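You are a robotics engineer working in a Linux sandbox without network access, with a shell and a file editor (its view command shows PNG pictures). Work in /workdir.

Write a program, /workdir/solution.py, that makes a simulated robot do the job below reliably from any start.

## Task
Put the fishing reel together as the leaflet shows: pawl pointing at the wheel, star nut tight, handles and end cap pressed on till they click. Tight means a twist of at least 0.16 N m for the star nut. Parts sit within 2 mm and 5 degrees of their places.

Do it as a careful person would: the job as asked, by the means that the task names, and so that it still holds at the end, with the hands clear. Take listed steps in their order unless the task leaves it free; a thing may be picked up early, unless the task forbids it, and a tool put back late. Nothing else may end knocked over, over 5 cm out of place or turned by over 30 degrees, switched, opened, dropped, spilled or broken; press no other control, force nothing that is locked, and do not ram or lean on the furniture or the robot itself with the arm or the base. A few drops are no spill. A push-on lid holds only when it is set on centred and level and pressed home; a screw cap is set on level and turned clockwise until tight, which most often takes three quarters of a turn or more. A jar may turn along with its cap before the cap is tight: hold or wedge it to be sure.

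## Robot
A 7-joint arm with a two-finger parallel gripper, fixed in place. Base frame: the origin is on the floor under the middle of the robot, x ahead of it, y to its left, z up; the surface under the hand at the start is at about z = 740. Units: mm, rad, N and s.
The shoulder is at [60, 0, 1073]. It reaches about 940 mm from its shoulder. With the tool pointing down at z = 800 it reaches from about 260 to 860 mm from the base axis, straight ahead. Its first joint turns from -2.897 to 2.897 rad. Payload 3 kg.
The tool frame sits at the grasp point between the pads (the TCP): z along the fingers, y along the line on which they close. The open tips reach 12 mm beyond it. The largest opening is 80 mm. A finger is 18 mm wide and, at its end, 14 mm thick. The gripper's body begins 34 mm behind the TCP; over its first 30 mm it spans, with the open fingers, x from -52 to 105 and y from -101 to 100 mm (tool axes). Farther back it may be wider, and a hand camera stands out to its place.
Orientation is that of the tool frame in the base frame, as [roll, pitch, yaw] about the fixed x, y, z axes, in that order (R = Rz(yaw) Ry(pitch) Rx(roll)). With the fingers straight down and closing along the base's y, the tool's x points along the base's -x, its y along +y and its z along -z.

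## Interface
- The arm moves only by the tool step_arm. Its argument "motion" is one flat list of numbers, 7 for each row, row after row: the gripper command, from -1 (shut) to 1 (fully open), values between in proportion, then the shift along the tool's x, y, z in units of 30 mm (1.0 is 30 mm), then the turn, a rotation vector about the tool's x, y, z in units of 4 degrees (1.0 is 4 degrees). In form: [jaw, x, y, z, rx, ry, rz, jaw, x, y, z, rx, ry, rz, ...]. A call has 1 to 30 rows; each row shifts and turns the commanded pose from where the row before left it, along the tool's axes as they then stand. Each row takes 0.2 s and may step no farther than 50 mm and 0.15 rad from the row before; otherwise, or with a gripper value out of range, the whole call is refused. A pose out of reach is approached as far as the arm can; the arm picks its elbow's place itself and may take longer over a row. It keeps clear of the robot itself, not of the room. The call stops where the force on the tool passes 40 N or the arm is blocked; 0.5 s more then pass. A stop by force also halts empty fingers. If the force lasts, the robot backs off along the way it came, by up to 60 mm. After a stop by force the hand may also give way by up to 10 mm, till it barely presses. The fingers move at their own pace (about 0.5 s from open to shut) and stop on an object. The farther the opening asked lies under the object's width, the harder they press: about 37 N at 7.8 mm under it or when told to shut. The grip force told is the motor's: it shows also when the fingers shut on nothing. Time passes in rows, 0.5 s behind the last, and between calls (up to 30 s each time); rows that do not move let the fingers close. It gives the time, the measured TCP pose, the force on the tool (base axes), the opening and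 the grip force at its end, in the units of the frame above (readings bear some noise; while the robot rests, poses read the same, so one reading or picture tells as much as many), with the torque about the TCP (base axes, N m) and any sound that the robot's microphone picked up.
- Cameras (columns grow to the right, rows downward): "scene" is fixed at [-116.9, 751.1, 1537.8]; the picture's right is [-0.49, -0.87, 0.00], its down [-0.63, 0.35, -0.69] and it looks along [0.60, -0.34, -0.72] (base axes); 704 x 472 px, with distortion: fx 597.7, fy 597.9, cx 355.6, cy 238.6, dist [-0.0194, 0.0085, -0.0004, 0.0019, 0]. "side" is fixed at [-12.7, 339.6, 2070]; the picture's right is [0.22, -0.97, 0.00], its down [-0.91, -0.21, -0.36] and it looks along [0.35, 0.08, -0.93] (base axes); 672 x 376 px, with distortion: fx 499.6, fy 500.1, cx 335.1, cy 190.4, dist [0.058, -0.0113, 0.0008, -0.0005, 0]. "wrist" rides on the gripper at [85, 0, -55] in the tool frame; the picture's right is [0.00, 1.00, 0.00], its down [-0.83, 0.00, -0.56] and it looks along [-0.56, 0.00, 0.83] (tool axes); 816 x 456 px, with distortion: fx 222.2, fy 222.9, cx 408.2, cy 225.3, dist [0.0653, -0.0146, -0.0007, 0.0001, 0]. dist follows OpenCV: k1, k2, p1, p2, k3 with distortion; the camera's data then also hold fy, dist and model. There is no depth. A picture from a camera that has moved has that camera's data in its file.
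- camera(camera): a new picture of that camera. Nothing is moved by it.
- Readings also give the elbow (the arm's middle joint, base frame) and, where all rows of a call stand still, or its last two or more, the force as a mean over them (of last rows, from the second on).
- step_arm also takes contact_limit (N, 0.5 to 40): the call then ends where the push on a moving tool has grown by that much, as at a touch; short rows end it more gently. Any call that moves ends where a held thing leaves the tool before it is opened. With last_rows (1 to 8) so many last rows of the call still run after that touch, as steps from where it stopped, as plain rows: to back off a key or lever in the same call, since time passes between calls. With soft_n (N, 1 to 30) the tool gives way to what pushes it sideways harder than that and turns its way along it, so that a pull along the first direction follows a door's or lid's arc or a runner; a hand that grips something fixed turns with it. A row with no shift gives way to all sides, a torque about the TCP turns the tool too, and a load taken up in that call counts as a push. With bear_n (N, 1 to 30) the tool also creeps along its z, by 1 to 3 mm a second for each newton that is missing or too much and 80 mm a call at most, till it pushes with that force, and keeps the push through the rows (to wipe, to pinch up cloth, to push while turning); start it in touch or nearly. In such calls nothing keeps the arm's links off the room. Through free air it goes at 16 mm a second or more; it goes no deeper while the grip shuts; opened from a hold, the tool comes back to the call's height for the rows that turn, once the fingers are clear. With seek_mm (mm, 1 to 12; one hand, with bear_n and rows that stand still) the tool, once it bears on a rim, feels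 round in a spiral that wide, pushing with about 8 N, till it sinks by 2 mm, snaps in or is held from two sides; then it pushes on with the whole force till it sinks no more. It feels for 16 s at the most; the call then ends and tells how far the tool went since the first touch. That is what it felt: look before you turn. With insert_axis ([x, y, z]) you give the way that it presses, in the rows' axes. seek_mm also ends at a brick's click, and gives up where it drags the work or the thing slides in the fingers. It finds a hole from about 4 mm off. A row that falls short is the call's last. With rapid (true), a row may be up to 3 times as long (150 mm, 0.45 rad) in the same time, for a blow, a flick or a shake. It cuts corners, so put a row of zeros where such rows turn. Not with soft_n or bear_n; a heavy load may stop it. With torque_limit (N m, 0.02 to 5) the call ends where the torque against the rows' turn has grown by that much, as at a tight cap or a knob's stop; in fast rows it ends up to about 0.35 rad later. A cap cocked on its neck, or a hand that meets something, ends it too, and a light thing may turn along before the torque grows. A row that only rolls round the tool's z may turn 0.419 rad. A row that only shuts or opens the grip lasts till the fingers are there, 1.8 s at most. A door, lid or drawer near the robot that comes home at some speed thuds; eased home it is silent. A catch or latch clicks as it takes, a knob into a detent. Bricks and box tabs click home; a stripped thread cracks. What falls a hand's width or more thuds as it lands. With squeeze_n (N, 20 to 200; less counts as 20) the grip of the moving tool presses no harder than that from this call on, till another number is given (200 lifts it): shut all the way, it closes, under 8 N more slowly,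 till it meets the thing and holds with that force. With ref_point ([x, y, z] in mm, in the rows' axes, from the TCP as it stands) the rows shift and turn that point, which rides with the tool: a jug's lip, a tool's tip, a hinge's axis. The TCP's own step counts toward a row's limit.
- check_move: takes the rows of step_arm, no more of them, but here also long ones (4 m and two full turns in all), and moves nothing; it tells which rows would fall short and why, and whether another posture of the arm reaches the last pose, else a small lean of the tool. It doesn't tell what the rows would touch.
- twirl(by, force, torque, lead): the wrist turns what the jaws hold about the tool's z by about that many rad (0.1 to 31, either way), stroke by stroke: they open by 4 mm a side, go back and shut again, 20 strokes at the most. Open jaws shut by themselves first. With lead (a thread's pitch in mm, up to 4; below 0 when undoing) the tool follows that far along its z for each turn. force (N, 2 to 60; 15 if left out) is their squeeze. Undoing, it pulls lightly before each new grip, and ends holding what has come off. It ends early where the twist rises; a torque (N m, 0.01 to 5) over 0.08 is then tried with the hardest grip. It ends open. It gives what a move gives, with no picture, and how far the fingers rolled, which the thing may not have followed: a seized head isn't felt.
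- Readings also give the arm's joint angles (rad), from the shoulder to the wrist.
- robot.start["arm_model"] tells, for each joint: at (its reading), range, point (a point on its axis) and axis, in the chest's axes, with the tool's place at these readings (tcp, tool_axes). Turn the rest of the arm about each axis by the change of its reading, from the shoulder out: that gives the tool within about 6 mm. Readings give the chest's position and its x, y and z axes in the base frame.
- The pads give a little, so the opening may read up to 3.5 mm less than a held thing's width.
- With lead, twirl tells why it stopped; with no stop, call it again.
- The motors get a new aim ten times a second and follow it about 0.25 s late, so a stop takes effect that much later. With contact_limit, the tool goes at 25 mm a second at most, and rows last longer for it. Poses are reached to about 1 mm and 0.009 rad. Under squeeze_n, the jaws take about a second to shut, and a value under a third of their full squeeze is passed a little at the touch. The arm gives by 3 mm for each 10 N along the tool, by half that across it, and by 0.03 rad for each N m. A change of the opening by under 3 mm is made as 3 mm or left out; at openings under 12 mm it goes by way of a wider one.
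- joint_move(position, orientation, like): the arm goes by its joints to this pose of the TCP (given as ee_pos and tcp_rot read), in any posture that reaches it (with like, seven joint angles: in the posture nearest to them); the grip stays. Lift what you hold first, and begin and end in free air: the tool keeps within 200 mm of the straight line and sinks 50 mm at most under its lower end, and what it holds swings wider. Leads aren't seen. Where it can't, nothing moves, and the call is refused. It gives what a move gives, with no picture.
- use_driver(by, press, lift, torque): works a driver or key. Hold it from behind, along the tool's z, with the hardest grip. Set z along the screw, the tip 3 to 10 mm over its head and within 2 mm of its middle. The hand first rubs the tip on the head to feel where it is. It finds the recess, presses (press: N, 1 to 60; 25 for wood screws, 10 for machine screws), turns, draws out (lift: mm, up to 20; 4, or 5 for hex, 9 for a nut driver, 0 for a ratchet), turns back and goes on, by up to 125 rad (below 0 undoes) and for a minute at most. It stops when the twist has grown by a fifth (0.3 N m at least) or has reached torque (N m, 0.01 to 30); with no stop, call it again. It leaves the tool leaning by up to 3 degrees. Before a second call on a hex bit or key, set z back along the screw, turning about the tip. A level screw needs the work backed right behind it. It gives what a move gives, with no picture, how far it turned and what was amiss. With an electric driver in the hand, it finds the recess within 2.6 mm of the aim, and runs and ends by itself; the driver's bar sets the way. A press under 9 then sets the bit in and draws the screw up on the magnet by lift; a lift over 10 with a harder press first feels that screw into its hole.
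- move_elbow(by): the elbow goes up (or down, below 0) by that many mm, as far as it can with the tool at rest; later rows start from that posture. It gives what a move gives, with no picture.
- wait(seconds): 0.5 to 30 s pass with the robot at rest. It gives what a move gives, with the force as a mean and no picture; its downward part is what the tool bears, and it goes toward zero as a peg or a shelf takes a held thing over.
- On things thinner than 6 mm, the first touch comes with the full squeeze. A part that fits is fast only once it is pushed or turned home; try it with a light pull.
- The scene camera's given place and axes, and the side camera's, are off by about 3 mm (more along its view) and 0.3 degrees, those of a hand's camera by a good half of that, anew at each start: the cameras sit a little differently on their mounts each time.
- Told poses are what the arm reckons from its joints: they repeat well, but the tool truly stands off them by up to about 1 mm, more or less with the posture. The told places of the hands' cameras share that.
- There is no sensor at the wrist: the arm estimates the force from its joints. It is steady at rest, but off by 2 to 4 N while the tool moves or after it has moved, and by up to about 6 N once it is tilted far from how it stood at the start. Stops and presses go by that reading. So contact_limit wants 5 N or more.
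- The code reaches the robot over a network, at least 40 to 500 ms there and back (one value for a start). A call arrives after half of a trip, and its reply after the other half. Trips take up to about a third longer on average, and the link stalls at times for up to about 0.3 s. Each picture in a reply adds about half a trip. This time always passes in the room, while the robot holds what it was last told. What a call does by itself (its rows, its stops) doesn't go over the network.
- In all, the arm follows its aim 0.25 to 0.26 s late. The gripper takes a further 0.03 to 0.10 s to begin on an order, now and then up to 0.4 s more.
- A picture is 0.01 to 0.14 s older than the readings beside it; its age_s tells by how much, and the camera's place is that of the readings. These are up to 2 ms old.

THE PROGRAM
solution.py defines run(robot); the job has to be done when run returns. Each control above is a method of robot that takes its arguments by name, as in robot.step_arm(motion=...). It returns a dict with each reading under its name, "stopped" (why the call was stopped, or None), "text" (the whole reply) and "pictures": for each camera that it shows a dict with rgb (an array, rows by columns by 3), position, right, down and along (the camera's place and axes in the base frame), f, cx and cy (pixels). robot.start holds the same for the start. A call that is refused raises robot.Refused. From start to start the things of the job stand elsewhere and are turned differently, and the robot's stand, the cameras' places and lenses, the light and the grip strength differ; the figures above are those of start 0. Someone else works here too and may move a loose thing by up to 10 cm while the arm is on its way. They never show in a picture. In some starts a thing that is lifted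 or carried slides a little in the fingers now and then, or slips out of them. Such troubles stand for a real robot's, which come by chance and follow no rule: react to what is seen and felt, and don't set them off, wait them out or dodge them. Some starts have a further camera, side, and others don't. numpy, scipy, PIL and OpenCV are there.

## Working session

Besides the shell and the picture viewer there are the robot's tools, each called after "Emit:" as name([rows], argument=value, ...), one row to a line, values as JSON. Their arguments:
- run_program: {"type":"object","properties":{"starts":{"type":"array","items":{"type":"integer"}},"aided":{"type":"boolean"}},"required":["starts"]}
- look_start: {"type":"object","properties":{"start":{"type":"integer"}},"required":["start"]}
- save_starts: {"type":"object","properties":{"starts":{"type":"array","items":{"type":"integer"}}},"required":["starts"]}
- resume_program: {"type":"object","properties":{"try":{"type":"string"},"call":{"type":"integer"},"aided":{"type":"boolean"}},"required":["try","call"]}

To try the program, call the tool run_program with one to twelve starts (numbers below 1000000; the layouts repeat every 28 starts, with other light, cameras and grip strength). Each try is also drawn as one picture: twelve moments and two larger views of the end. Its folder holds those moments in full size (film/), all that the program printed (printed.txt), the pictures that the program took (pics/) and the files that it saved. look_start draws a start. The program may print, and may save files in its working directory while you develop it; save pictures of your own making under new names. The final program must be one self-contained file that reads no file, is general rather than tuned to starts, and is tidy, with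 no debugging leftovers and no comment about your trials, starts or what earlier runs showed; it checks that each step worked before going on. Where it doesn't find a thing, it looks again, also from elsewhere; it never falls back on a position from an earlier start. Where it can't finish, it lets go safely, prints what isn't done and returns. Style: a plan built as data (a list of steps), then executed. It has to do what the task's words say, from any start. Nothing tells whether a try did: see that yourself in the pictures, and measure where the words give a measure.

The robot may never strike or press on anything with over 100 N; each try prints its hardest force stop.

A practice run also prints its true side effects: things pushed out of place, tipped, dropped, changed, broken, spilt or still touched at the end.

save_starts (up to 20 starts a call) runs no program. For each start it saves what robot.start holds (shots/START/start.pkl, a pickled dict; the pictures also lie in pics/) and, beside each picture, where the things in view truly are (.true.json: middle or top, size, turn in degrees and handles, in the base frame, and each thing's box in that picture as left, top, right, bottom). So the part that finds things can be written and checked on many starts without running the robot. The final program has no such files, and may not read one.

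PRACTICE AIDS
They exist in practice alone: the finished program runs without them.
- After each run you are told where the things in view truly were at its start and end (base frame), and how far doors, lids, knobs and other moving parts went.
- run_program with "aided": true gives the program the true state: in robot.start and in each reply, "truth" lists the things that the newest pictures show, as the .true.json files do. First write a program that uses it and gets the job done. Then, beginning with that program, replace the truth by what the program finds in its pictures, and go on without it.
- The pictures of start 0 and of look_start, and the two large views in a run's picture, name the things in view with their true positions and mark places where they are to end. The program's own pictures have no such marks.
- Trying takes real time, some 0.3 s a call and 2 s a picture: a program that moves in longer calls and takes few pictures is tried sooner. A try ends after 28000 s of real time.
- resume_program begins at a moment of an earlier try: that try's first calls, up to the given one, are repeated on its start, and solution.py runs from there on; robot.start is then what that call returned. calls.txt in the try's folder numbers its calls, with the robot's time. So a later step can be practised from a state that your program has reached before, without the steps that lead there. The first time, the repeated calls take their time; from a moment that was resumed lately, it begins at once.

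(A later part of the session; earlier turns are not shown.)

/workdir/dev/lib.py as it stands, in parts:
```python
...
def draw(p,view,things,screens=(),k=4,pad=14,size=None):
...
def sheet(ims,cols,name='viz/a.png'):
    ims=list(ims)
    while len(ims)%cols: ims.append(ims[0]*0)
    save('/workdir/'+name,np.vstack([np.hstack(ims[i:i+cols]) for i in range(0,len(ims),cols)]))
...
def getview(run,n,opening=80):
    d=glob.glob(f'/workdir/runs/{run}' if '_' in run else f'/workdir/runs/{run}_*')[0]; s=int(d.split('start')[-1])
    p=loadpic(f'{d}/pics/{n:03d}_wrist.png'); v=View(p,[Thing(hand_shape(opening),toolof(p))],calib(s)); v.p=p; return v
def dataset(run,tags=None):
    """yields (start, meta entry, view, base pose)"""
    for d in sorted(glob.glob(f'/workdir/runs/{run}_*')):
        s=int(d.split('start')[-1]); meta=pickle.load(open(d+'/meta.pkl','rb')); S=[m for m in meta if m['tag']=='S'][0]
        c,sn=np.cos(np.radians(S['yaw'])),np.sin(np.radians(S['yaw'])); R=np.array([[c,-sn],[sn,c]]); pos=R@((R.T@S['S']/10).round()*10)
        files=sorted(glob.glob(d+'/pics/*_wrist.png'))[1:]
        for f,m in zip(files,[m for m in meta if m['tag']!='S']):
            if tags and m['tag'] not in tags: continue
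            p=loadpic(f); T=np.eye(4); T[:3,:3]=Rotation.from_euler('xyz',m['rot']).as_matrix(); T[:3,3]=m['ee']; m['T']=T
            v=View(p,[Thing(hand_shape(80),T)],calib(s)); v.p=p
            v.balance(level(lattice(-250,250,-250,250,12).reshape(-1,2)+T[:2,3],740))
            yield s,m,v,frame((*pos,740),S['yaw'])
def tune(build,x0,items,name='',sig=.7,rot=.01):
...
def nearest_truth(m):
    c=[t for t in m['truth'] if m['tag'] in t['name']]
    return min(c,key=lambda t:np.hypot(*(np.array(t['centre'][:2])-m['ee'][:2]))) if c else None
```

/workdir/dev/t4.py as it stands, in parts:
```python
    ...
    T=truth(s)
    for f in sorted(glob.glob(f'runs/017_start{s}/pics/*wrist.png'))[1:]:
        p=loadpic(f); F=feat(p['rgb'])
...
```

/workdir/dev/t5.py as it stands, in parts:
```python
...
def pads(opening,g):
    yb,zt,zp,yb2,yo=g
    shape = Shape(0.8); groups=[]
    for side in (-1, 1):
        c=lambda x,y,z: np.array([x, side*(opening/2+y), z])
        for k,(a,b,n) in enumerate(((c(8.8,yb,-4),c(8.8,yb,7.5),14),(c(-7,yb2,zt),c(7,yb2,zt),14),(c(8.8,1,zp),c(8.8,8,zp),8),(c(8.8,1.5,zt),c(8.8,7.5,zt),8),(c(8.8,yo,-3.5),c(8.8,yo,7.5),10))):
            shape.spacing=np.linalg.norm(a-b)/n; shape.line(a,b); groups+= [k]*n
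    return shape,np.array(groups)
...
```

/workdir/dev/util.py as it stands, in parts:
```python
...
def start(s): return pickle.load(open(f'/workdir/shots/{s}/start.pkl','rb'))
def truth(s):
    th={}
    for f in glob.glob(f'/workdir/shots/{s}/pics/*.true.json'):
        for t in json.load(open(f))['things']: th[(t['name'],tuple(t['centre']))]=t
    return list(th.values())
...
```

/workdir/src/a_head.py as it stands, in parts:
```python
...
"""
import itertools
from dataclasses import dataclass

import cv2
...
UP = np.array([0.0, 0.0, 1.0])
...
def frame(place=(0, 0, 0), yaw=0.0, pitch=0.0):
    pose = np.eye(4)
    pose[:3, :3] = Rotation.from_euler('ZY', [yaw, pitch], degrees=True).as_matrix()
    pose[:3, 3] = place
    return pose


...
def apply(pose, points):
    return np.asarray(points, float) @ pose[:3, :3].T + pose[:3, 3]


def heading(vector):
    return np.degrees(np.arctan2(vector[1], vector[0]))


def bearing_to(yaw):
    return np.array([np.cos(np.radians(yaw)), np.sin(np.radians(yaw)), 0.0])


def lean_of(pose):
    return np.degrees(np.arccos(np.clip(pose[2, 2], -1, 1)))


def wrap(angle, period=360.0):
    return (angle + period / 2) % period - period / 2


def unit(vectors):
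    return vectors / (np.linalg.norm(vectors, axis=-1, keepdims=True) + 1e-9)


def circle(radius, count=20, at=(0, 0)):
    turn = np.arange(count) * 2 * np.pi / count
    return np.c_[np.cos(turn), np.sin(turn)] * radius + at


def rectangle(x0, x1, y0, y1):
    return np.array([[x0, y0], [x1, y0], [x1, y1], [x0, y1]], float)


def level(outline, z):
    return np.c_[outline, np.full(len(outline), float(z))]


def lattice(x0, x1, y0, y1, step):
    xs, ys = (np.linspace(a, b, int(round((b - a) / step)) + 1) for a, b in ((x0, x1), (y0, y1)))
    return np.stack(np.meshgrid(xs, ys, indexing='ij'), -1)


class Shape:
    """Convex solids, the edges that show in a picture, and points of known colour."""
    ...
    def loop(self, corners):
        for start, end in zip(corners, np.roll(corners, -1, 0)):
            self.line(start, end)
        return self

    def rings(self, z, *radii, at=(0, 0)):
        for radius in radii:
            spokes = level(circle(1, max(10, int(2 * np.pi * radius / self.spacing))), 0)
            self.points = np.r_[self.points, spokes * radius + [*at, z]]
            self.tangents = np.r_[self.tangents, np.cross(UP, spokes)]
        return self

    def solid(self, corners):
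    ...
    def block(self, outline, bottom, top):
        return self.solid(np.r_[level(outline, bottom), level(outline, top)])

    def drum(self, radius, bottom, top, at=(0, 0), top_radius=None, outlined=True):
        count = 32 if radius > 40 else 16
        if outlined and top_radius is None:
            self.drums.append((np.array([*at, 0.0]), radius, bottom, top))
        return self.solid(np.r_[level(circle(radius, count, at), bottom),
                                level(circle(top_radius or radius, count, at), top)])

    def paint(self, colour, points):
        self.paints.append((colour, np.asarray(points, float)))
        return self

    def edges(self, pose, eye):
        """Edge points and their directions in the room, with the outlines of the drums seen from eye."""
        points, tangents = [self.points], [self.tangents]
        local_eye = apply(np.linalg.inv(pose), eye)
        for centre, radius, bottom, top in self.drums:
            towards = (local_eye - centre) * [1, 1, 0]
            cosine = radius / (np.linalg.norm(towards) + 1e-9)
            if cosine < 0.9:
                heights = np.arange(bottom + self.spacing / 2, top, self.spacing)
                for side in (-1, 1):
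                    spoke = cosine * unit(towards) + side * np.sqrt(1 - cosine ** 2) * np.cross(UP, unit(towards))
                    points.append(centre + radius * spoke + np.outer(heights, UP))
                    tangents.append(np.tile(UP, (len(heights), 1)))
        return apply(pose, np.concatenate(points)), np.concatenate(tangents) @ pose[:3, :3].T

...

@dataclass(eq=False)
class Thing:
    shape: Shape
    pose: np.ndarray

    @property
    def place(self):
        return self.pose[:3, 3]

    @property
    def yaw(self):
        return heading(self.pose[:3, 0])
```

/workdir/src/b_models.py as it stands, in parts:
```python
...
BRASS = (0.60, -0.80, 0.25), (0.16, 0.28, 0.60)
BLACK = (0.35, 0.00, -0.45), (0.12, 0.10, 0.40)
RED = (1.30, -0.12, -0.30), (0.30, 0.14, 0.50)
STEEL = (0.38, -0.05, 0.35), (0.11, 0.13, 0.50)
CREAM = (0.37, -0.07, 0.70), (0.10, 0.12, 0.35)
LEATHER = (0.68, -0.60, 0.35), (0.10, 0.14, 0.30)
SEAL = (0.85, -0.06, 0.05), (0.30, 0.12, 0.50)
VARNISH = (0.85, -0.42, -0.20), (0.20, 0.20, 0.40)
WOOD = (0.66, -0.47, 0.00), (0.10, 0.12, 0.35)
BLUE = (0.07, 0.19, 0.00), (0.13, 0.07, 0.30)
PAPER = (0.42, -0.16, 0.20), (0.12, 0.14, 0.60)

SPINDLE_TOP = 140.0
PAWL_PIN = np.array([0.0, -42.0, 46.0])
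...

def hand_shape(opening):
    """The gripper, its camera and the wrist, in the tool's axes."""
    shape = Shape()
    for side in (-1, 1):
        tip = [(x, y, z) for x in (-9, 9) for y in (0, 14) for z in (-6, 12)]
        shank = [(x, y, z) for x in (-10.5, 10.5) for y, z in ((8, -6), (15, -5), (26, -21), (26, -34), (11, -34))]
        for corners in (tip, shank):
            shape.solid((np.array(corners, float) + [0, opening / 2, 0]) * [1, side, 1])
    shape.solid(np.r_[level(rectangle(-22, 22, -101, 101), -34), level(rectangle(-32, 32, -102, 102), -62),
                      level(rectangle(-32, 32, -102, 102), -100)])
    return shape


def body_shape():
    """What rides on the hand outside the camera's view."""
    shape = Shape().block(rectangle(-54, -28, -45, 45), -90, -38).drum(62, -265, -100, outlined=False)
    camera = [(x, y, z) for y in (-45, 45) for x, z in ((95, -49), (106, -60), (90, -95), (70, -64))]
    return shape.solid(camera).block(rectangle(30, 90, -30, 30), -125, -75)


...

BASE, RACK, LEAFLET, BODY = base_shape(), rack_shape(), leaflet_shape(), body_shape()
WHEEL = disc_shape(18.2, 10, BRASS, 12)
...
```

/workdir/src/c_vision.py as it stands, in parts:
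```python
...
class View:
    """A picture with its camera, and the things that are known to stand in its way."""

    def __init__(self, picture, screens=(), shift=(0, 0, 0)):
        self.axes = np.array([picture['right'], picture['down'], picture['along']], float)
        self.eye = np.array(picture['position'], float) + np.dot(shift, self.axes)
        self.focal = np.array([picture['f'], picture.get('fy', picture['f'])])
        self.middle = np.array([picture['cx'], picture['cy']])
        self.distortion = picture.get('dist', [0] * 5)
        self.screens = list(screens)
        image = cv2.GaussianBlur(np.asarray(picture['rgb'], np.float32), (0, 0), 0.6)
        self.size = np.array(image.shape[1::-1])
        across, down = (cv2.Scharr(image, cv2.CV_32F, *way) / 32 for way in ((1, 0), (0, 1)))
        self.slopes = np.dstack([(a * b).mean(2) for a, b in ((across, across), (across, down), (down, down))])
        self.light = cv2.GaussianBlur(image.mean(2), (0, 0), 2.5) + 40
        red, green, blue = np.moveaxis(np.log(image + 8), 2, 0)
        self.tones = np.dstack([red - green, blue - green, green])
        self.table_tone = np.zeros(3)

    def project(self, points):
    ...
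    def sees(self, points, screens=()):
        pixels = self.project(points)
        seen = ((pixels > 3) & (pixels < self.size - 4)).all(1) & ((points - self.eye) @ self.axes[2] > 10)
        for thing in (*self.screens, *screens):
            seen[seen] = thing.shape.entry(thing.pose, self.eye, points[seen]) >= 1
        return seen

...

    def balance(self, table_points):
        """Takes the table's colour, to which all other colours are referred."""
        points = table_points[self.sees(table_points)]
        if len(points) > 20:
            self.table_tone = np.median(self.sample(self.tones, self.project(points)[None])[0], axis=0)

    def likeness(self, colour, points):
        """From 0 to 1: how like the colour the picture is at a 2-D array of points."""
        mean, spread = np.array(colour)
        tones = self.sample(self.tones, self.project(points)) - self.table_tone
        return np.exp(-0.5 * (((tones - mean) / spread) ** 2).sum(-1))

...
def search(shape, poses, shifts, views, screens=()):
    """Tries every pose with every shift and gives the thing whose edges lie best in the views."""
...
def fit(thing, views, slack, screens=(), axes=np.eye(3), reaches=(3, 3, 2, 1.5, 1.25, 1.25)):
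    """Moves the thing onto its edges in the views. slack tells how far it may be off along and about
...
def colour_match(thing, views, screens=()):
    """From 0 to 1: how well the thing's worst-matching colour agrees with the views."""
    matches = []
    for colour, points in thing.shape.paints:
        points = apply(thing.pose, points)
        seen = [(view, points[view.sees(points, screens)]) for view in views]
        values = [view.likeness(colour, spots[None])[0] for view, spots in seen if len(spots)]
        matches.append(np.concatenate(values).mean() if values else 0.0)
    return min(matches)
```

View /workdir/viz/a.png

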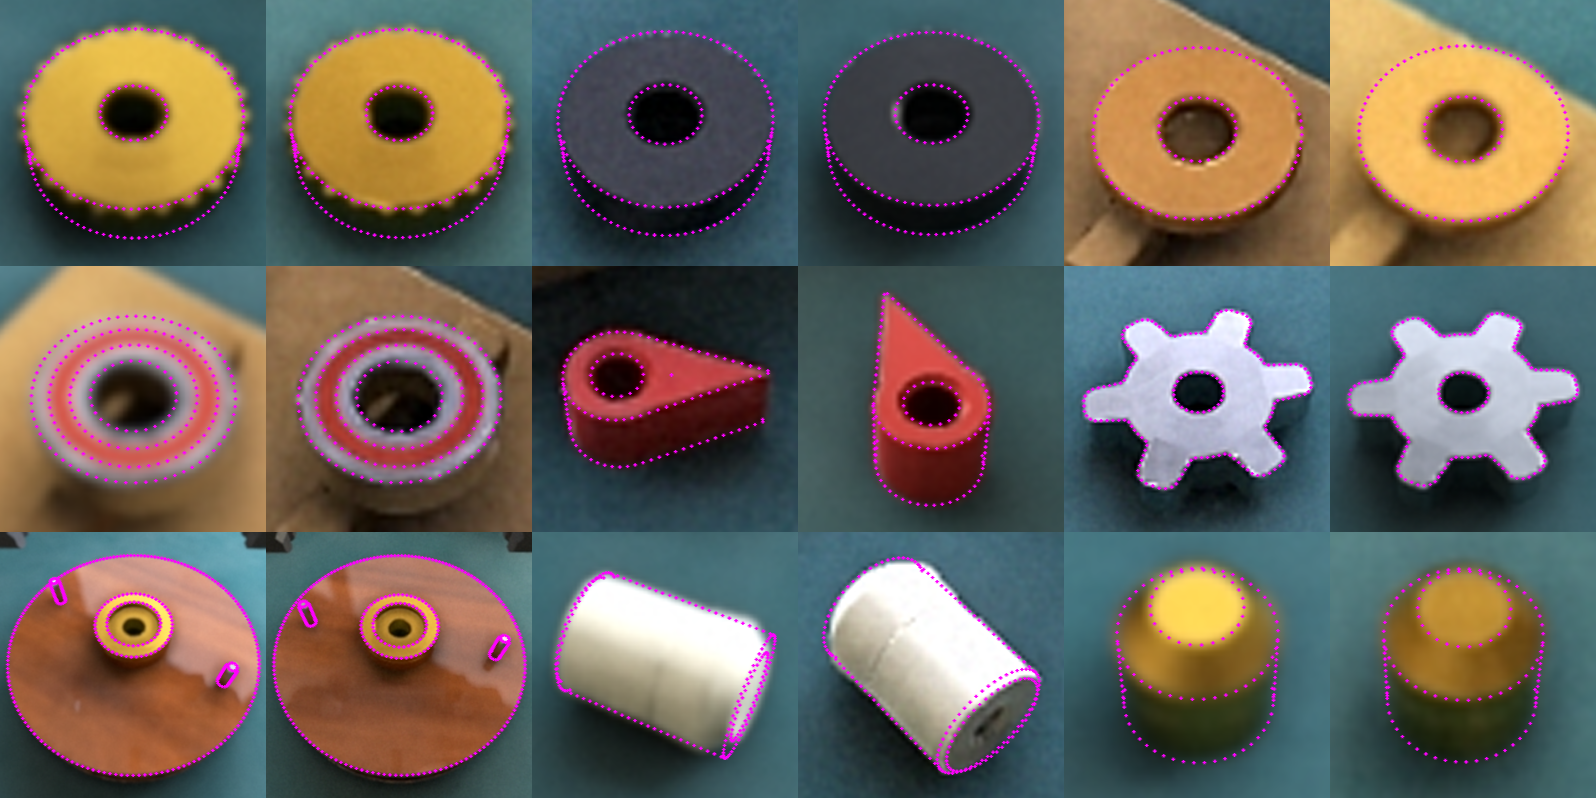

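```bash
cd /workdir; cat > dev/t9.py <<'E'
exec(open('/workdir/dev/lib.py').read())
def handle(g):
    r,R,z2,H,rt,hole,z0,rf=g
    return Shape().drum(r,z0,20).drum(R,20,z2).drum(R,z2,H,top_radius=rt).rings(z0,rf,hole).rings(z2,R).rings(H,rt)
x0=(10.9,11,27.5,31,7.5,3.2,0.3,10.6); items=[]; ims=[]
for s,m,v,P in dataset('018',['handle']):
    t=nearest_truth(m); best=[]
    for d in (0,180):
        P=frame((*t['centre'][:2],751),t['yaw']+d,90)@frame((0,0,-15.5))
        th,q=fit(Thing(handle(x0),P),[v],(1.5,1.5,.3,.5,.5,3)); best.append((q,P,th))
    print(s,t['yaw'],t['tilt'],round(best[0][0],2),round(best[1][0],2),end=' | ')
    q,P,th=max(best,key=lambda b:b[0]); items.append((P,v,[])); v.tones=None
g=tune(handle,x0,items,'\nhandle')
for P,v,_ in items[:18]:
    t,q=fit(Thing(handle(g),P),[v],(1,1,1,.01,.01,2)); ims.append(draw(v.p,v,[t],size=266,pad=6))
sheet(ims,6)
E
python3 dev/t9.py
```

```text
12 100.0 88 0.34 0.61 | 12 100.0 88 0.34 0.67 | 12 19.0 88 0.33 0.74 | 12 19.0 88 0.58 0.76 | 16 -59.0 88 0.3 0.58 | 16 -59.0 88 0.4 0.67 | 16 107.0 88 0.43 0.56 | 16 107.0 88 0.57 0.79 | 2 120.0 88 0.43 0.61 | 2 120.0 88 0.54 0.72 | 2 87.0 88 0.48 0.65 | 2 87.0 88 0.59 0.73 | 22 -81.0 88 0.54 0.57 | 22 175.0 88 0.49 0.67 | 22 175.0 88 0.63 0.72 | 24 96.0 88 0.57 0.63 | 24 96.0 88 0.59 0.63 | 24 -11.0 88 0.33 0.7 | 24 -11.0 88 0.36 0.81 | 3 -142.0 88 0.5 0.59 | 3 -142.0 88 0.55 0.64 | 3 102.0 88 0.56 0.59 | 3 102.0 88 0.4 0.7 | 5 -106.0 88 0.43 0.61 | 5 -106.0 88 0.42 0.58 | 5 -136.0 88 0.55 0.59 | 5 -136.0 88 0.51 0.6 | 9 166.0 88 0.4 0.66 | 9 166.0 88 0.48 0.52 | 9 86.0 88 0.48 0.67 | 9 86.0 88 0.42 0.72 | 
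handle [10.72 11.43 27.33 31.02  8.27  3.77 -0.39  9.78] res 0.23 pose sd [0.62 0.52 0.31 0.  ] [ 0.13 -0.2  -0.04 -0.  ]
```

View /workdir/viz/a.png

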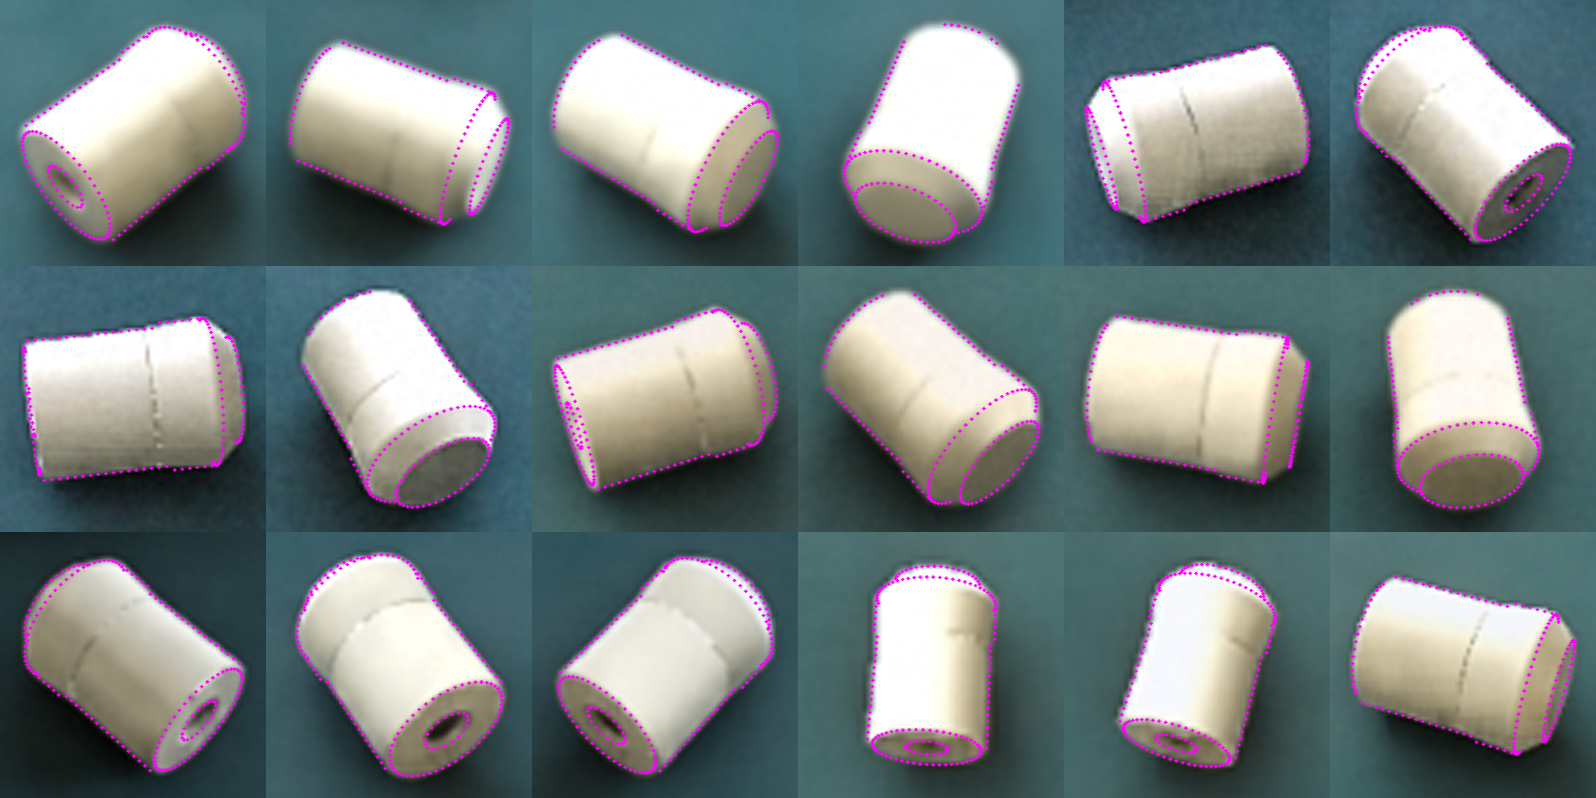

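```bash
cd /workdir; python3 - <<'E'
s=open('src/a_head.py').read()
s=s.replace("import itertools\nfrom dataclasses import dataclass\n","import functools\nimport itertools\nfrom dataclasses import dataclass\n")
s=s.replace('''        count = 32 if radius > 40 else 16
        if outlined and top_radius is None:
            self.drums.append((np.array([*at, 0.0]), radius, bottom, top))
        return self.solid(np.r_[level(circle(radius, count, at), bottom),
                                level(circle(top_radius or radius, count, at), top)])

    def paint(self, colour, points):
        self.paints.append((colour, np.asarray(points, float)))
        return self
''','''        count, top_radius = 32 if radius > 40 else 16, top_radius or radius
        if outlined:
            self.drums.append((np.array([*at, bottom], float), radius, (top_radius - radius) / (top - bottom), top - bottom))
        return self.solid(np.r_[level(circle(radius, count, at), bottom), level(circle(top_radius, count, at), top)])

    def paint(self, colour, inside, outside=()):
        """The colour shows at the points inside, and not at those outside."""
        self.paints.append((colour, np.asarray(inside, float), np.asarray(outside, float).reshape(-1, 2)))
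        return self
''')
a=s.index("        for centre, radius, bottom, top in self.drums:"); b=s.index("        return apply(pose, np.concatenate(points))")
s=s[:a]+'''        for foot, radius, flare, height in self.drums:
            towards = (local_eye - foot) * [1, 1, 0]
            cosine = (radius + flare * (local_eye - foot)[2]) / (np.linalg.norm(towards) + 1e-9)
            if abs(cosine) < 0.9:
                heights = np.arange(self.spacing / 2, height, self.spacing)
                for side in (-1, 1):
                    spoke = cosine * unit(towards) + side * np.sqrt(1 - cosine ** 2) * np.cross(UP, unit(towards))
                    points.append(foot + radius * spoke + np.outer(heights, UP + flare * spoke))
                    tangents.append(np.tile(unit(UP + flare * spoke), (len(heights), 1)))
'''+s[b:]
s=s[:s.index("@dataclass(eq=False)")]+'''@dataclass(eq=False)
class Thing:
    shape: Shape
    pose: np.ndarray

    @property
    def place(self):
        return self.pose[:3, 3]

    @property
    def yaw(self):
        return heading(self.pose[:3, 0])

'''
s=s.replace("def bearing_to(yaw)","def towards_yaw(yaw)")
open('src/a_head.py','w').write(s)

s=open('src/b_models.py').read()
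a=s.index('SPINDLE_TOP = 140'); b=s.index('def hand_shape')
s=s[:a]+'''SPINDLE_TOP = np.array([0.0, 0.0, 140.0])
PAWL_PIN = np.array([0.0, -41.7, 45.5])
HANDLE_PIN = np.array([54.2, 0.0, 46.5])


def disc_shape(radius, height, rings, colour, paint_radius, wall_shows=True):
    shape = Shape().drum(radius, 0, height, outlined=wall_shows).rings(height, radius, *rings)
    if wall_shows:
        shape.rings(0, radius)
    return shape.paint(colour, level(circle(paint_radius), height), np.r_[circle(radius + 7), circle(1, 5)])


def pawl_shape():
    turn = np.radians(np.linspace(69.5, 290.5, 14))
    outline = np.r_[7.15 * np.c_[np.cos(turn), np.sin(turn)], [[20.4, 0]]]
    shape = Shape().drum(7.15, 0, 11.6).block(outline, 0, 11.6)
    shape.loop(level(outline, 11.6)).loop(level(outline, 0)).rings(11.6, 3.45)
    face = [(6, 0), (7, 2), (7, -2), (9, 0), (11, 0), (13, 0), (2, 5), (2, -5)]
    return shape.paint(RED, level(face, 11.6), circle(21, at=(5, 0)))


def nut_shape():
    shape, outline = Shape().drum(16.1, 0, 12.3, outlined=False).rings(12.3, 5.25), []
    lobe = [(15.4, -4.8), (22.4, -4), (23.9, -2), (23.9, 2), (22.4, 4), (15.4, 4.8), (13.9, 8)]
    for yaw in range(0, 360, 60):
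        corners = apply(frame(yaw=yaw), level(lobe, 12.3))
        shape.block(corners[:6, :2], 0, 12.3)
        outline.extend(corners)
    face = np.r_[circle(10.5, 12), circle(19, 6)]
    return shape.loop(np.array(outline)).paint(STEEL, level(face, 12.3), np.r_[circle(31), circle(1, 5)])


def spool_shape():
    shape = Shape(2.5).drum(70.3, 0, 28.7, outlined=False).drum(20.9, 28.7, 42.9, outlined=False)
    shape.rings(28.7, 70.3).rings(42.9, 20.9, 14.45)
    shape.spacing = 1.2
    for at in (HANDLE_PIN[:2], -HANDLE_PIN[:2]):
        shape.drum(2.8, 28.7, 46, at).rings(46, 2.1, at=at).rings(28.7, 2.8, at=at)
    return shape.paint(VARNISH, level(np.r_[circle(40), circle(63)], 28.7), circle(90))


def handle_shape():
    """The origin is at the mouth of the hole; z points to the head."""
    shape = Shape().drum(10.6, 0, 19).drum(10.6, 19, 27.3, top_radius=11.9).drum(11.9, 27.3, 31, top_radius=8.2)
    shape.rings(0, 10.4, 3.4).rings(27.3, 11.9).rings(31, 8.2)
    return shape.paint(CREAM, [(0, y, z) for y in (-5, 0, 5) for z in (7, 13, 19, 25)], circle(27))


def cap_shape():
    shape = Shape().drum(8.85, 0, 13.4).drum(8.85, 13.4, 18, top_radius=5)
    shape.rings(0, 8.85).rings(13.4, 8.85).rings(18, 5)
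    return shape.paint(BRASS, level(np.r_[circle(4, 6), circle(1.5, 3)], 15), np.r_[circle(15), circle(20)])


def base_shape():
    """The origin is on the table under the spindle; x points to the foot at the back."""
    board = rectangle(-84.8, 100.1, -85.1, 85.1)
    shape = Shape(3).block(board, 0, 28).loop(level(board, 28)).drum(72, 28, 35, outlined=False).rings(35, 72)
    shape.rings(28, 72).block(rectangle(88, 93, -36, 36), 28, 46).block(rectangle(70, 90, -10, 10), 28, 35)
    shape.spacing = 1.2
    shape.drum(9, 35, 39.5, outlined=False).rings(39.5, 9).drum(4.75, 39.5, SPINDLE_TOP[2]).rings(SPINDLE_TOP[2], 4)
    shape.drum(2.5, 35, PAWL_PIN[2], PAWL_PIN[:2], outlined=False)
    for x in (-9.5, 9.5):
        guide = rectangle(x - 1.6, x + 1.6, -50.1, -33.2)
        shape.block(guide, 35, 38.4).loop(level(guide, 38.4))
    wood = [(x, y) for x in (-76, -60, 60, 76, 92) for y in (-62, 62, -78, 78)] + [(-79, 0), (0, 79), (0, -79)]
    beside = [(x, y) for x in (-70, 0, 90) for y in (-110, 110)]
    return shape.paint(BLUE, level(circle(58), 35)).paint(WOOD, level(wood, 28), beside)


def rack_shape():
    board = rectangle(-30, 30, -80, 80)
    shape = Shape(3).block(board, 0, 5).loop(level(board, 5))
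    for y in (-50, 0, 50):
        shape.block(rectangle(-25, 25, y - 3.5, y + 3.5), 5, 15)
    wood = [(x, y) for x in (-22, 0, 22) for y in (-73, -25, 25, 73)]
    beside = [(x, y) for x in (-42, 42) for y in (-60, -20, 20, 60)] + [(0, -90), (0, 90)]
    return shape.paint(WOOD, level(wood, 5), beside)


def leaflet_shape():
    """The origin is the middle of the lower edge; the sheet leans back along x."""
    sheet = np.array([[0, -210, 3], [0, 210, 3], [112, 210, 265], [112, -210, 265]], float)
    shape = Shape(6).solid(np.r_[sheet, sheet + [8, 0, 0]]).block(rectangle(0, 190, -210, 210), 0, 4).loop(sheet)
    across = np.linspace(-200, 200, 21)
    before = [(-12, y) for y in across] + [(8, y) for y in (-245, -235, -225, 225, 235, 245)]
    return shape.paint(PAPER, [(x, y, 12) for x in (5, 12) for y in across], before)


@functools.lru_cache(maxsize=None)
'''+s[b:]
s=s[:s.index('BASE, RACK')]+'''@dataclass(eq=False)
class Kind:
    """A sort of thing. period: the turn after which it looks the same, 0 if it is round.
    width: between the pads. hold: how high over its foot the grasp point belongs.
    tilts: the least, the best and the greatest tilt of the tool against its axis."""
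    name: str
    shape: Shape
    period: float = 0.0
    height: float = 0.0
    width: float = 0.0
    hold: float = 13.0
    tilts: tuple = (-25, 0, 28)
    can_lie: bool = False

    def yaws(self, step):
        return np.arange(0, self.period or 1, step)

    def stances(self, step):
        """The poses in which it rests on a level surface at the origin."""
        upright = [frame(yaw=yaw) for yaw in self.yaws(step)]
        if not self.can_lie:
            return [upright]
        on_side = frame((-self.height / 2, 0, self.width / 2 + 0.3), pitch=90)
        return [upright, [frame(yaw=yaw) @ on_side for yaw in np.arange(0, 360, step)]]


BODY = body_shape()
BASE = Kind('reel base', base_shape(), 360)
RACK = Kind('rack', rack_shape(), 180)
LEAFLET = Kind('leaflet', leaflet_shape(), 360)
WHEEL = Kind('click wheel', disc_shape(18.7, 10, [5.7], BRASS, 12), 0, 10, 37)
PAWL = Kind('pawl', pawl_shape(), 360, 12, 14, 19.5, (24, 28, 30))
BEARING = Kind('bearing', disc_shape(13, 7.7, [10.7, 8.1, 5.5], SEAL, 9.4, False), 0, 8, 26, 11.5)
SPOOL = Kind('spool', spool_shape(), 180, 43, 42, 46, (-12, 0, 24))
WASHER = Kind('washer', disc_shape(14.9, 3.2, [5.55], LEATHER, 10.5, False), 0, 4, 30, 10)
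COLLAR = Kind('collar', disc_shape(16.8, 8.7, [5.7], BLACK, 11.5), 0, 9, 34)
NUT = Kind('star nut', nut_shape(), 60, 13, 44)
HANDLE = Kind('handle', handle_shape(), 0, 31, 22, 22.5, (-10, 55, 62), can_lie=True)
CAP = Kind('end cap', cap_shape(), 0, 18, 18, 14.5, (-25, 0, 62), can_lie=True)
PARTS = (SPOOL, WHEEL, PAWL, BEARING, WASHER, COLLAR, NUT, HANDLE, CAP)

'''
s=s.replace("PAPER = (0.42","TABLE = (0.00, 0.00, 0.00), (0.16, 0.10, 0.60)\nPAPER = (0.42")
open('src/b_models.py','w').write(s)

s=open('src/c_vision.py').read()
s=s.replace("def __init__(self, picture, screens=(), shift=(0, 0, 0)):","def __init__(self, picture, screens=(), shift=(0, 0, 0), table_tone=(0, 0, 0)):")
s=s.replace("        self.table_tone = np.zeros(3)\n","        self.table_tone = np.array(table_tone, float)\n")
a=s.index("    def balance"); b=s.index("    def likeness")
s=s[:a]+'''    def find_table_tone(self):
        """The colour of the blue-green table top, to which all other colours are referred."""
        tones = self.tones[::4, ::4].reshape(-1, 3)
        cloth = tones[(tones[:, 0] < -0.2) & (np.abs(tones[:, 1]) < 0.2)]
        return np.median(cloth if len(cloth) > 100 else tones, axis=0)

'''+s[b:]
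s=s.replace("for colour, points in thing.shape.paints:","for colour, points, _ in thing.shape.paints:")
s+='''
def ground_height(spots, table, things):
    """The height of whatever is uppermost at the spots."""
    floor = level(spots, table)
    depth = np.ones(len(floor))
    for thing in things:
        near = np.linalg.norm(spots - thing.place[:2], axis=1) < np.linalg.norm(thing.shape.skin, axis=1).max()
        entry = thing.shape.entry(thing.pose, floor[near] + 300 * UP, floor[near], shrink=0)
        depth[near] = np.minimum(depth[near], entry)
    return table + 300 * (1 - depth)


class Chart:
    """The table seen from above, put together from several views."""
    CELL = 2.5

    def __init__(self, views, middle, table, supports=(), screens=()):
        self.views, self.screens = views, (*supports, *screens)
        self.grid = lattice(-600, 600, -600, 600, self.CELL) + middle[:2]
        spots, size = self.grid.reshape(-1, 2), self.grid.shape[:2]
        self.ground = ground_height(spots, table, supports).reshape(size)
        coarse = np.dstack([self.grid, self.ground + 12])[::2, ::2]
        masks = [view.sees(coarse.reshape(-1, 3), self.screens).reshape(coarse.shape[:2]) for view in views]
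        self.masks = [cv2.resize(mask.astype(np.float32), size[::-1]) for mask in masks]
        cloth = cv2.morphologyEx((self.likeness(TABLE, 0) > 0.4).astype(np.uint8), cv2.MORPH_OPEN, np.ones((9, 9)))
        self.on_table = np.zeros(size, np.uint8)
        if cloth.any():
            cv2.fillConvexPoly(self.on_table, cv2.convexHull(cv2.findNonZero(cloth)), 1)

    def likeness(self, colour, height):
        points = np.dstack([self.grid, self.ground + height])
        total = sum(view.likeness(colour, points) * mask for view, mask in zip(self.views, self.masks))
        return (total / np.maximum(sum(self.masks), 1)).astype(np.float32)

    def response(self, image, inside, outside):
        """At every cell, the image's mean over the offsets inside less its mean over those outside."""
        reach = int(np.abs(np.r_[inside, outside]).max() / self.CELL) + 2
        kernel = np.zeros((2 * reach + 1,) * 2, np.float32)
        for offsets, sign in ((inside, 1), (outside, -1)):
            np.add.at(kernel, tuple((offsets / self.CELL + reach).round().astype(int).T), sign / max(len(offsets), 1))
        return cv2.filter2D(image, -1, kernel, borderType=cv2.BORDER_CONSTANT)

    def peaks(self, kind, poses, count):
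        """Where the kind's colours show best in one of these poses."""
        images = [self.likeness(colour, apply(poses[0], inside)[:, 2].mean()) for colour, inside, _ in kind.shape.paints]
        best, choice = np.zeros(self.ground.shape), np.zeros(self.ground.shape, int)
        for index, pose in enumerate(poses):
            turn = frame(yaw=heading(pose[:3, 1]) - 90)
            score = np.prod([np.maximum(self.response(image, apply(pose, inside)[:, :2], apply(turn, level(outside, 0))[:, :2]), 0)
                             for image, (_, inside, outside) in zip(images, kind.shape.paints)], axis=0) * self.on_table
            choice[score > best] = index
            best = np.maximum(best, score)
        cells = np.argwhere((best == maximum_filter(best, 9)) & (best > 0.1))
        cells = sorted(map(tuple, cells), key=lambda cell: -best[cell])[:count]
        return [(best[cell], frame((*self.grid[cell], self.ground[cell])), poses[choice[cell]]) for cell in cells]

    def find(self, kind, count=3):
        """The likeliest sightings of a kind of thing, as (score, thing), best first."""
        found, small = [], kind in PARTS
        shifts = level(lattice(-6, 6, -6, 6, 1.5).reshape(-1, 2), 0)
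        for poses in kind.stances(20 if small else 5):
            for strength, spot, stance in self.peaks(kind, poses, count + 1):
                turns = (-10, 0, 10) if small else np.arange(-4.5, 5, 1.5)
                turns = kind.yaws(6) if kind is SPOOL else turns if len(poses) > 1 else [0]
                thing = search(kind.shape, [spot @ frame(yaw=turn) @ stance for turn in turns], shifts, self.views, self.screens)
                thing, support = fit(thing, self.views, (3, 3, 1, 0.1, 0.1, 5), self.screens)
                found.append((np.sqrt(strength * support), thing))
        return sorted(found, key=lambda sighting: -sighting[0])[:count]

'''
open('src/c_vision.py','w').write(s)
s=open('dev/lib.py').read()
s=s.replace("v.balance(level(lattice(-250,250,-250,250,12).reshape(-1,2)+T[:2,3],740))","v.table_tone=tone(s)")
s+='''def tone(s): return View(start(s)['pictures']['wrist']).find_table_tone()
'''
open('dev/lib.py','w').write(s)
E
cat > dev/t10.py <<'E'
exec(open('/workdir/dev/lib.py').read())
ims=[]; keep=[]
for s in range(12):
    t0=time.time()
    ns=[int(f.split('/')[-1][:3]) for f in sorted(glob.glob(f'runs/017_start{s}/pics/*wrist.png'))[1:]]
    V=[getview(f'017_start{s}',n) for n in ns]
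    tn=np.mean([v.find_table_tone() for v in V],0)
    for v in V: v.table_tone=tn
    mid=np.mean([v.eye for v in V],0)*1.5
    ch=Chart(V,mid,740); r=[ch.find(k,2) for k in (BASE,RACK,LEAFLET)]; B=r[0][0][1]
    print(s,[[round(q,2) for q,t in x] for x in r],B.place.round(1),round(B.yaw,1),[( apply(np.linalg.inv(B.pose),x[0][1].place).round(1),round(wrap(x[0][1].yaw-B.yaw),1)) for x in r[1:] if x],round(time.time()-t0,1))
    keep.append((s,ns,[x[0][1].pose if x else None for x in r]))
    if s in(1,4): ims+=[draw(V[1].p,V[1],[x[0][1] for x in r if x],size=800)[200:600]]
sheet(ims,2); pickle.dump(keep,open('dev/fix.pkl','wb'))
E
python3 dev/t10.py
```

```text
0 [[np.float64(0.6)], [np.float64(0.79), np.float64(0.61)], [np.float64(0.67), np.float64(0.64)]] [517.1 544.7 739.6] 44.9 [(array([ 39.8, 220.4,   2.1]), np.float64(-0.1)), (array([-430.2, -377.6,   -3.7]), np.float64(180.0))] 2.9
1 [[np.float64(0.64)], [np.float64(0.74), np.float64(0.55)], [np.float64(0.75), np.float64(0.47)]] [651.7 221.  741.2] 0.1 [(array([ 40. , 220. ,   2.9]), np.float64(-0.2)), (array([160.4,   5.8,  -1.1]), np.float64(-0.4))] 2.9
2 [[np.float64(0.74), np.float64(0.1)], [np.float64(0.71), np.float64(0.52)], [np.float64(0.75), np.float64(0.67)]] [586.9 473.4 739.8] 45.0 [(array([ 38.9, 219.7,   1.9]), np.float64(-0.1)), (array([143.2, -99.9,   1.2]), np.float64(2.9))] 3.0
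3 [[np.float64(0.55)], [np.float64(0.77), np.float64(0.59)], [np.float64(0.82), np.float64(0.51)]] [701.3 -31.4 740.4] -0.2 [(array([ 40. , 220.5,   1.6]), np.float64(-0.1)), (array([159.5,  14.3,  -0.2]), np.float64(-0.9))] 2.8
4 [[np.float64(0.71), np.float64(0.11)], [np.float64(0.66), np.float64(0.54)], [np.float64(0.73), np.float64(0.72)]] [515.3 543.8 740. ] 45.0 [(array([ 39.3, 220. ,   1.8]), np.float64(-0.2)), (array([162.6,  -0.8,   0.3]), np.float64(0.1))] 3.0
5 [[np.float64(0.68), np.float64(0.1)], [np.float64(0.66), np.float64(0.57)], [np.float64(0.71), np.float64(0.7)]] [750.6 119.7 740.9] -0.0 [(array([ 39.4, 219.3,   2.3]), np.float64(-0.4)), (array([-428.8, -416.5,   -0.4]), np.float64(-180.0))] 2.9
6 [[np.float64(0.66)], [np.float64(0.68), np.float64(0.49)], [np.float64(0.61), np.float64(0.57)]] [587.4 474.4 740.8] 45.1 [(array([ 40. , 220.5,   1.6]), np.float64(-0.1)), (array([-430.1, -178.1,   -4.6]), np.float64(179.9))] 2.8
7 [[np.float64(0.72), np.float64(0.09)], [np.float64(0.84), np.float64(0.62)], [np.float64(0.71), np.float64(0.71)]] [651.3 120.6 740.5] 0.0 [(array([ 39.2, 220.1,   2.4]), np.float64(-0.1)), (array([-427.4, -401.7,   -1.3]), np.float64(-179.9))] 2.9
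8 [[np.float64(0.51)], [np.float64(0.69), np.float64(0.49)], [np.float64(0.64), np.float64(0.59)]] [588.4 473.5 739.5] 45.0 [(array([ 40.3, 220.9,   1.4]), np.float64(-0.1)), (array([154.7,  10. ,  -0.4]), np.float64(-0.0))] 2.8
9 [[np.float64(0.61)], [np.float64(0.74), np.float64(0.56)], [np.float64(0.71), np.float64(0.7)]] [697.5  19.7 740.4] -0.1 [(array([ 39.5, 220.3,   1.7]), np.float64(-0.1)), (array([-428.1,  394.7,   -2.5]), np.float64(-180.0))] 2.7
10 [[np.float64(0.32)], [np.float64(0.54), np.float64(0.43)], [np.float64(0.7), np.float64(0.63)]] [481.3 578.2 741. ] 44.7 [(array([ 38.3, 220.1,   2. ]), np.float64(0.3)), (array([-427.7, -395.8,    0.8]), np.float64(-179.9))] 2.8
11 [[np.float64(0.78), np.float64(0.1)], [np.float64(0.86), np.float64(0.67)], [np.float64(0.77), np.float64(0.75)]] [649.9  20.8 740.9] 0.0 [(array([ 40.1, 220.5,   1.5]), np.float64(-0.1)), (array([-427.1, -395.1,   -1.4]), np.float64(-179.9))] 2.9
```

View /workdir/viz/a.png

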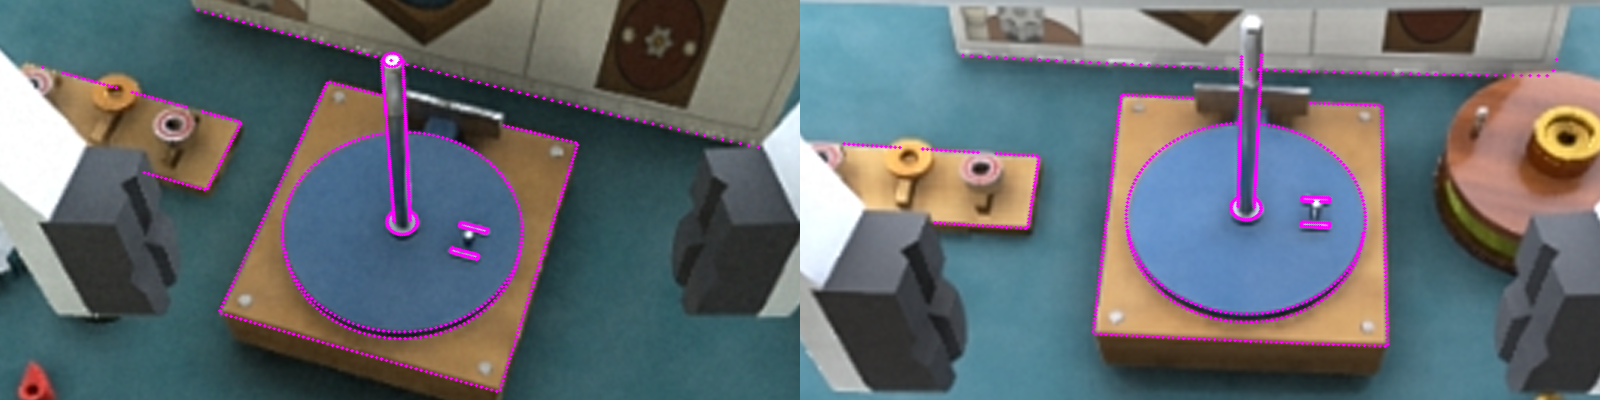

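```bash
cd /workdir; python3 - <<'E'
s=open('src/b_models.py').read()
s=s.replace("shape = Shape(3).block(board, 0, 5).loop(level(board, 5))","shape = Shape(3).block(board, 0, 7.5).loop(level(board, 7.5))").replace("y + 3.5), 5, 15)","y + 3.5), 7.5, 15)").replace("level(wood, 5), beside","level(wood, 7.5), beside")
open('src/b_models.py','w').write(s)
s=open('src/c_vision.py').read()
s=s.replace('''    def find(self, kind, count=3):
        """The likeliest sightings of a kind of thing, as (score, thing), best first."""''','''    def find(self, kind, count=3, stances=None):
        """The likeliest sightings of a kind of thing, as (score, thing), best first."""''')
s=s.replace("for poses in kind.stances(20 if small else 5):","for poses in stances or kind.stances(20 if small else 5):")
open('src/c_vision.py','w').write(s)
E
cat > dev/t10.py <<'E'
exec(open('/workdir/dev/lib.py').read())
names={'click wheel':'wheel','star nut':'nut','end cap':'cap'}
for s in range(12):
    t0=time.time()
    ns=[int(f.split('/')[-1][:3]) for f in sorted(glob.glob(f'runs/017_start{s}/pics/*wrist.png'))[1:]]
    V=[getview(f'017_start{s}',n) for n in ns]
    tn=np.mean([v.find_table_tone() for v in V],0)
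    for v in V: v.table_tone=tn
    mid=np.mean([v.eye for v in V],0)*1.5
    ch=Chart(V,mid,740); B=ch.find(BASE,1)[0][1]; R=ch.find(RACK,1)[0][1]
    Ls=[t for q,t in ch.find(LEAFLET,4,[[frame(yaw=B.yaw+d) for d in range(-30,31,5)]]) if 100<apply(np.linalg.inv(B.pose),t.place)[0]<330]; L=Ls[0]
    ch=Chart(V,mid,740,[B,R],[L]); out=[]
    for k in PARTS:
        T=[t for t in truth(s) if names.get(k.name,k.name) in t['name']]; o=[]
        for q,t in ch.find(k,4 if len(T)>1 else 2):
            c=apply(t.pose,[6.5 if k is PAWL else 0,0,15.5 if k is HANDLE else 0]); d=min(np.hypot(*(c[:2]-x['centre'][:2])) for x in T)
            o.append(f'{q*100:.0f}'+(f':{d:.0f}' if d<10 else 'X')+('L' if k is CAP and lean_of(t.pose)>45 else 'U' if k is HANDLE and lean_of(t.pose)<45 else ''))
        out.append(k.name.split()[-1][:3]+' '+','.join(o))
    print(s,apply(np.linalg.inv(B.pose),L.place)[:2].round(),round(wrap(L.yaw-B.yaw)),'|'.join(out),round(time.time()-t0))
E
python3 dev/t10.py
```

```text
0 [129.  10.] -4 spo 62:0,17X|whe 85:1,26X|paw 81:0,42:5|bea 37:9,35X,35X,16X|was 39:6,23X|col 75:1,19X|nut 69:0,26X|han 78:1,73:2,49:6U,47:1U|cap 66:1,49:7L 6
1 [160.   6.] 0 spo 67:3,17X|whe 82:1,22X|paw 80:1,19X|bea 41:8,37X,29X,18X|was 32X,28X|col 78:1,26X|nut 83:1,24X|han 64XU,62:2,57XU,55X|cap 67:2,48:9L 6
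2 [ 143. -100.] 3 spo 68:0,19X|whe 88:2,30X|paw 83:1,21X|bea 31:7,31:1,30X,17X|was 28X,24X|col 89:1,26X|nut 95:2,27X|han 81:1,81:0,62X,54:8U|cap 72:1,57:10L 6
3 [159.  14.] -1 spo 66:2,12X|whe 81:1,30X|paw 82:1|bea 35:6,29X,27X,18X|was 30X,29X|col 87:1,26X|nut 81:1,29X|han 73:1,63:2,48:3U,43XU|cap 67:1,43:9L 6
4 [163.  -1.] 0 spo 63:1,17X|whe 89:3,28X|paw 83:1,19X|bea 42:4,33:5,27:10,26X|was 53:2,30X|col 91:2,26X|nut 81:4,30X|han 70:2,64:2,42XU,40XU|cap 75:2,39XL 6
5 [152. -87.] 3 spo 64:1,13X|whe 70:1,26X|paw 75:1|bea 34X,32:3,29X,14X|was 25X,23X|col 89:1,22X|nut 86:2,30X|han 64:1,61:2,47:5U,44:6U|cap 71:0,57:8L 6
6 [ 158. -105.] 1 spo 60:1,20X|whe 71:1,25X|paw 76:1|bea 31X,30:4,28X,17X|was 31:7,27X|col 75:1,28X|nut 79:0,26X|han 75:1,68:1,45:6U,35:9U|cap 73:0,59:8L 6
7 [127.  89.] 7 spo 83:1,17X|whe 75:0,30X|paw 84:0,19X|bea 34:8,32:9,28X,16X|was 44X,29X|col 86:1,23X|nut 77:1,28X|han 66XU,64X,56:8,56XU|cap 67:1,50:7L 6
8 [155.  10.] 0 spo 50:1,21X|whe 54:2,26X|paw 80:2,50:4|bea 38:2,30X,30:3,29X|was 36X,25X|col 65:1,24X|nut 77:1,24X|han 64:1,62:1,42:7U,42:6U|cap 59:1,50:6L 6
9 [144. -37.] 2 spo 61:3,17X|whe 66:3,23X|paw 80:2,16X|bea 35:5,32:4,30X,17X|was 33X,29X|col 79:6,35X|nut 71:3,27X|han 67:3,65:2,39X,35:6U|cap 65:3,51XL 6
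10 [132.  41.] 6 spo 49:3,18X|whe 58:2,29X|paw 70:2,19X|bea 35:5,27:5,27X,21X|was 30:3,21X|col 44:2,21X|nut 58:3,33X|han 61:2,59:5,50:1U,43XU|cap 73:3,68:5L 6
11 [129.  97.] -2 spo 68:1,12X|whe 74:1,30X|paw 90:0,19X|bea 40:5,39:2,26X,21X|was 45:7,29X|col 87:1,16X|nut 81:1,25X|han 77:1,76:2,73XU,58X|cap 74:1,59XL 6
```

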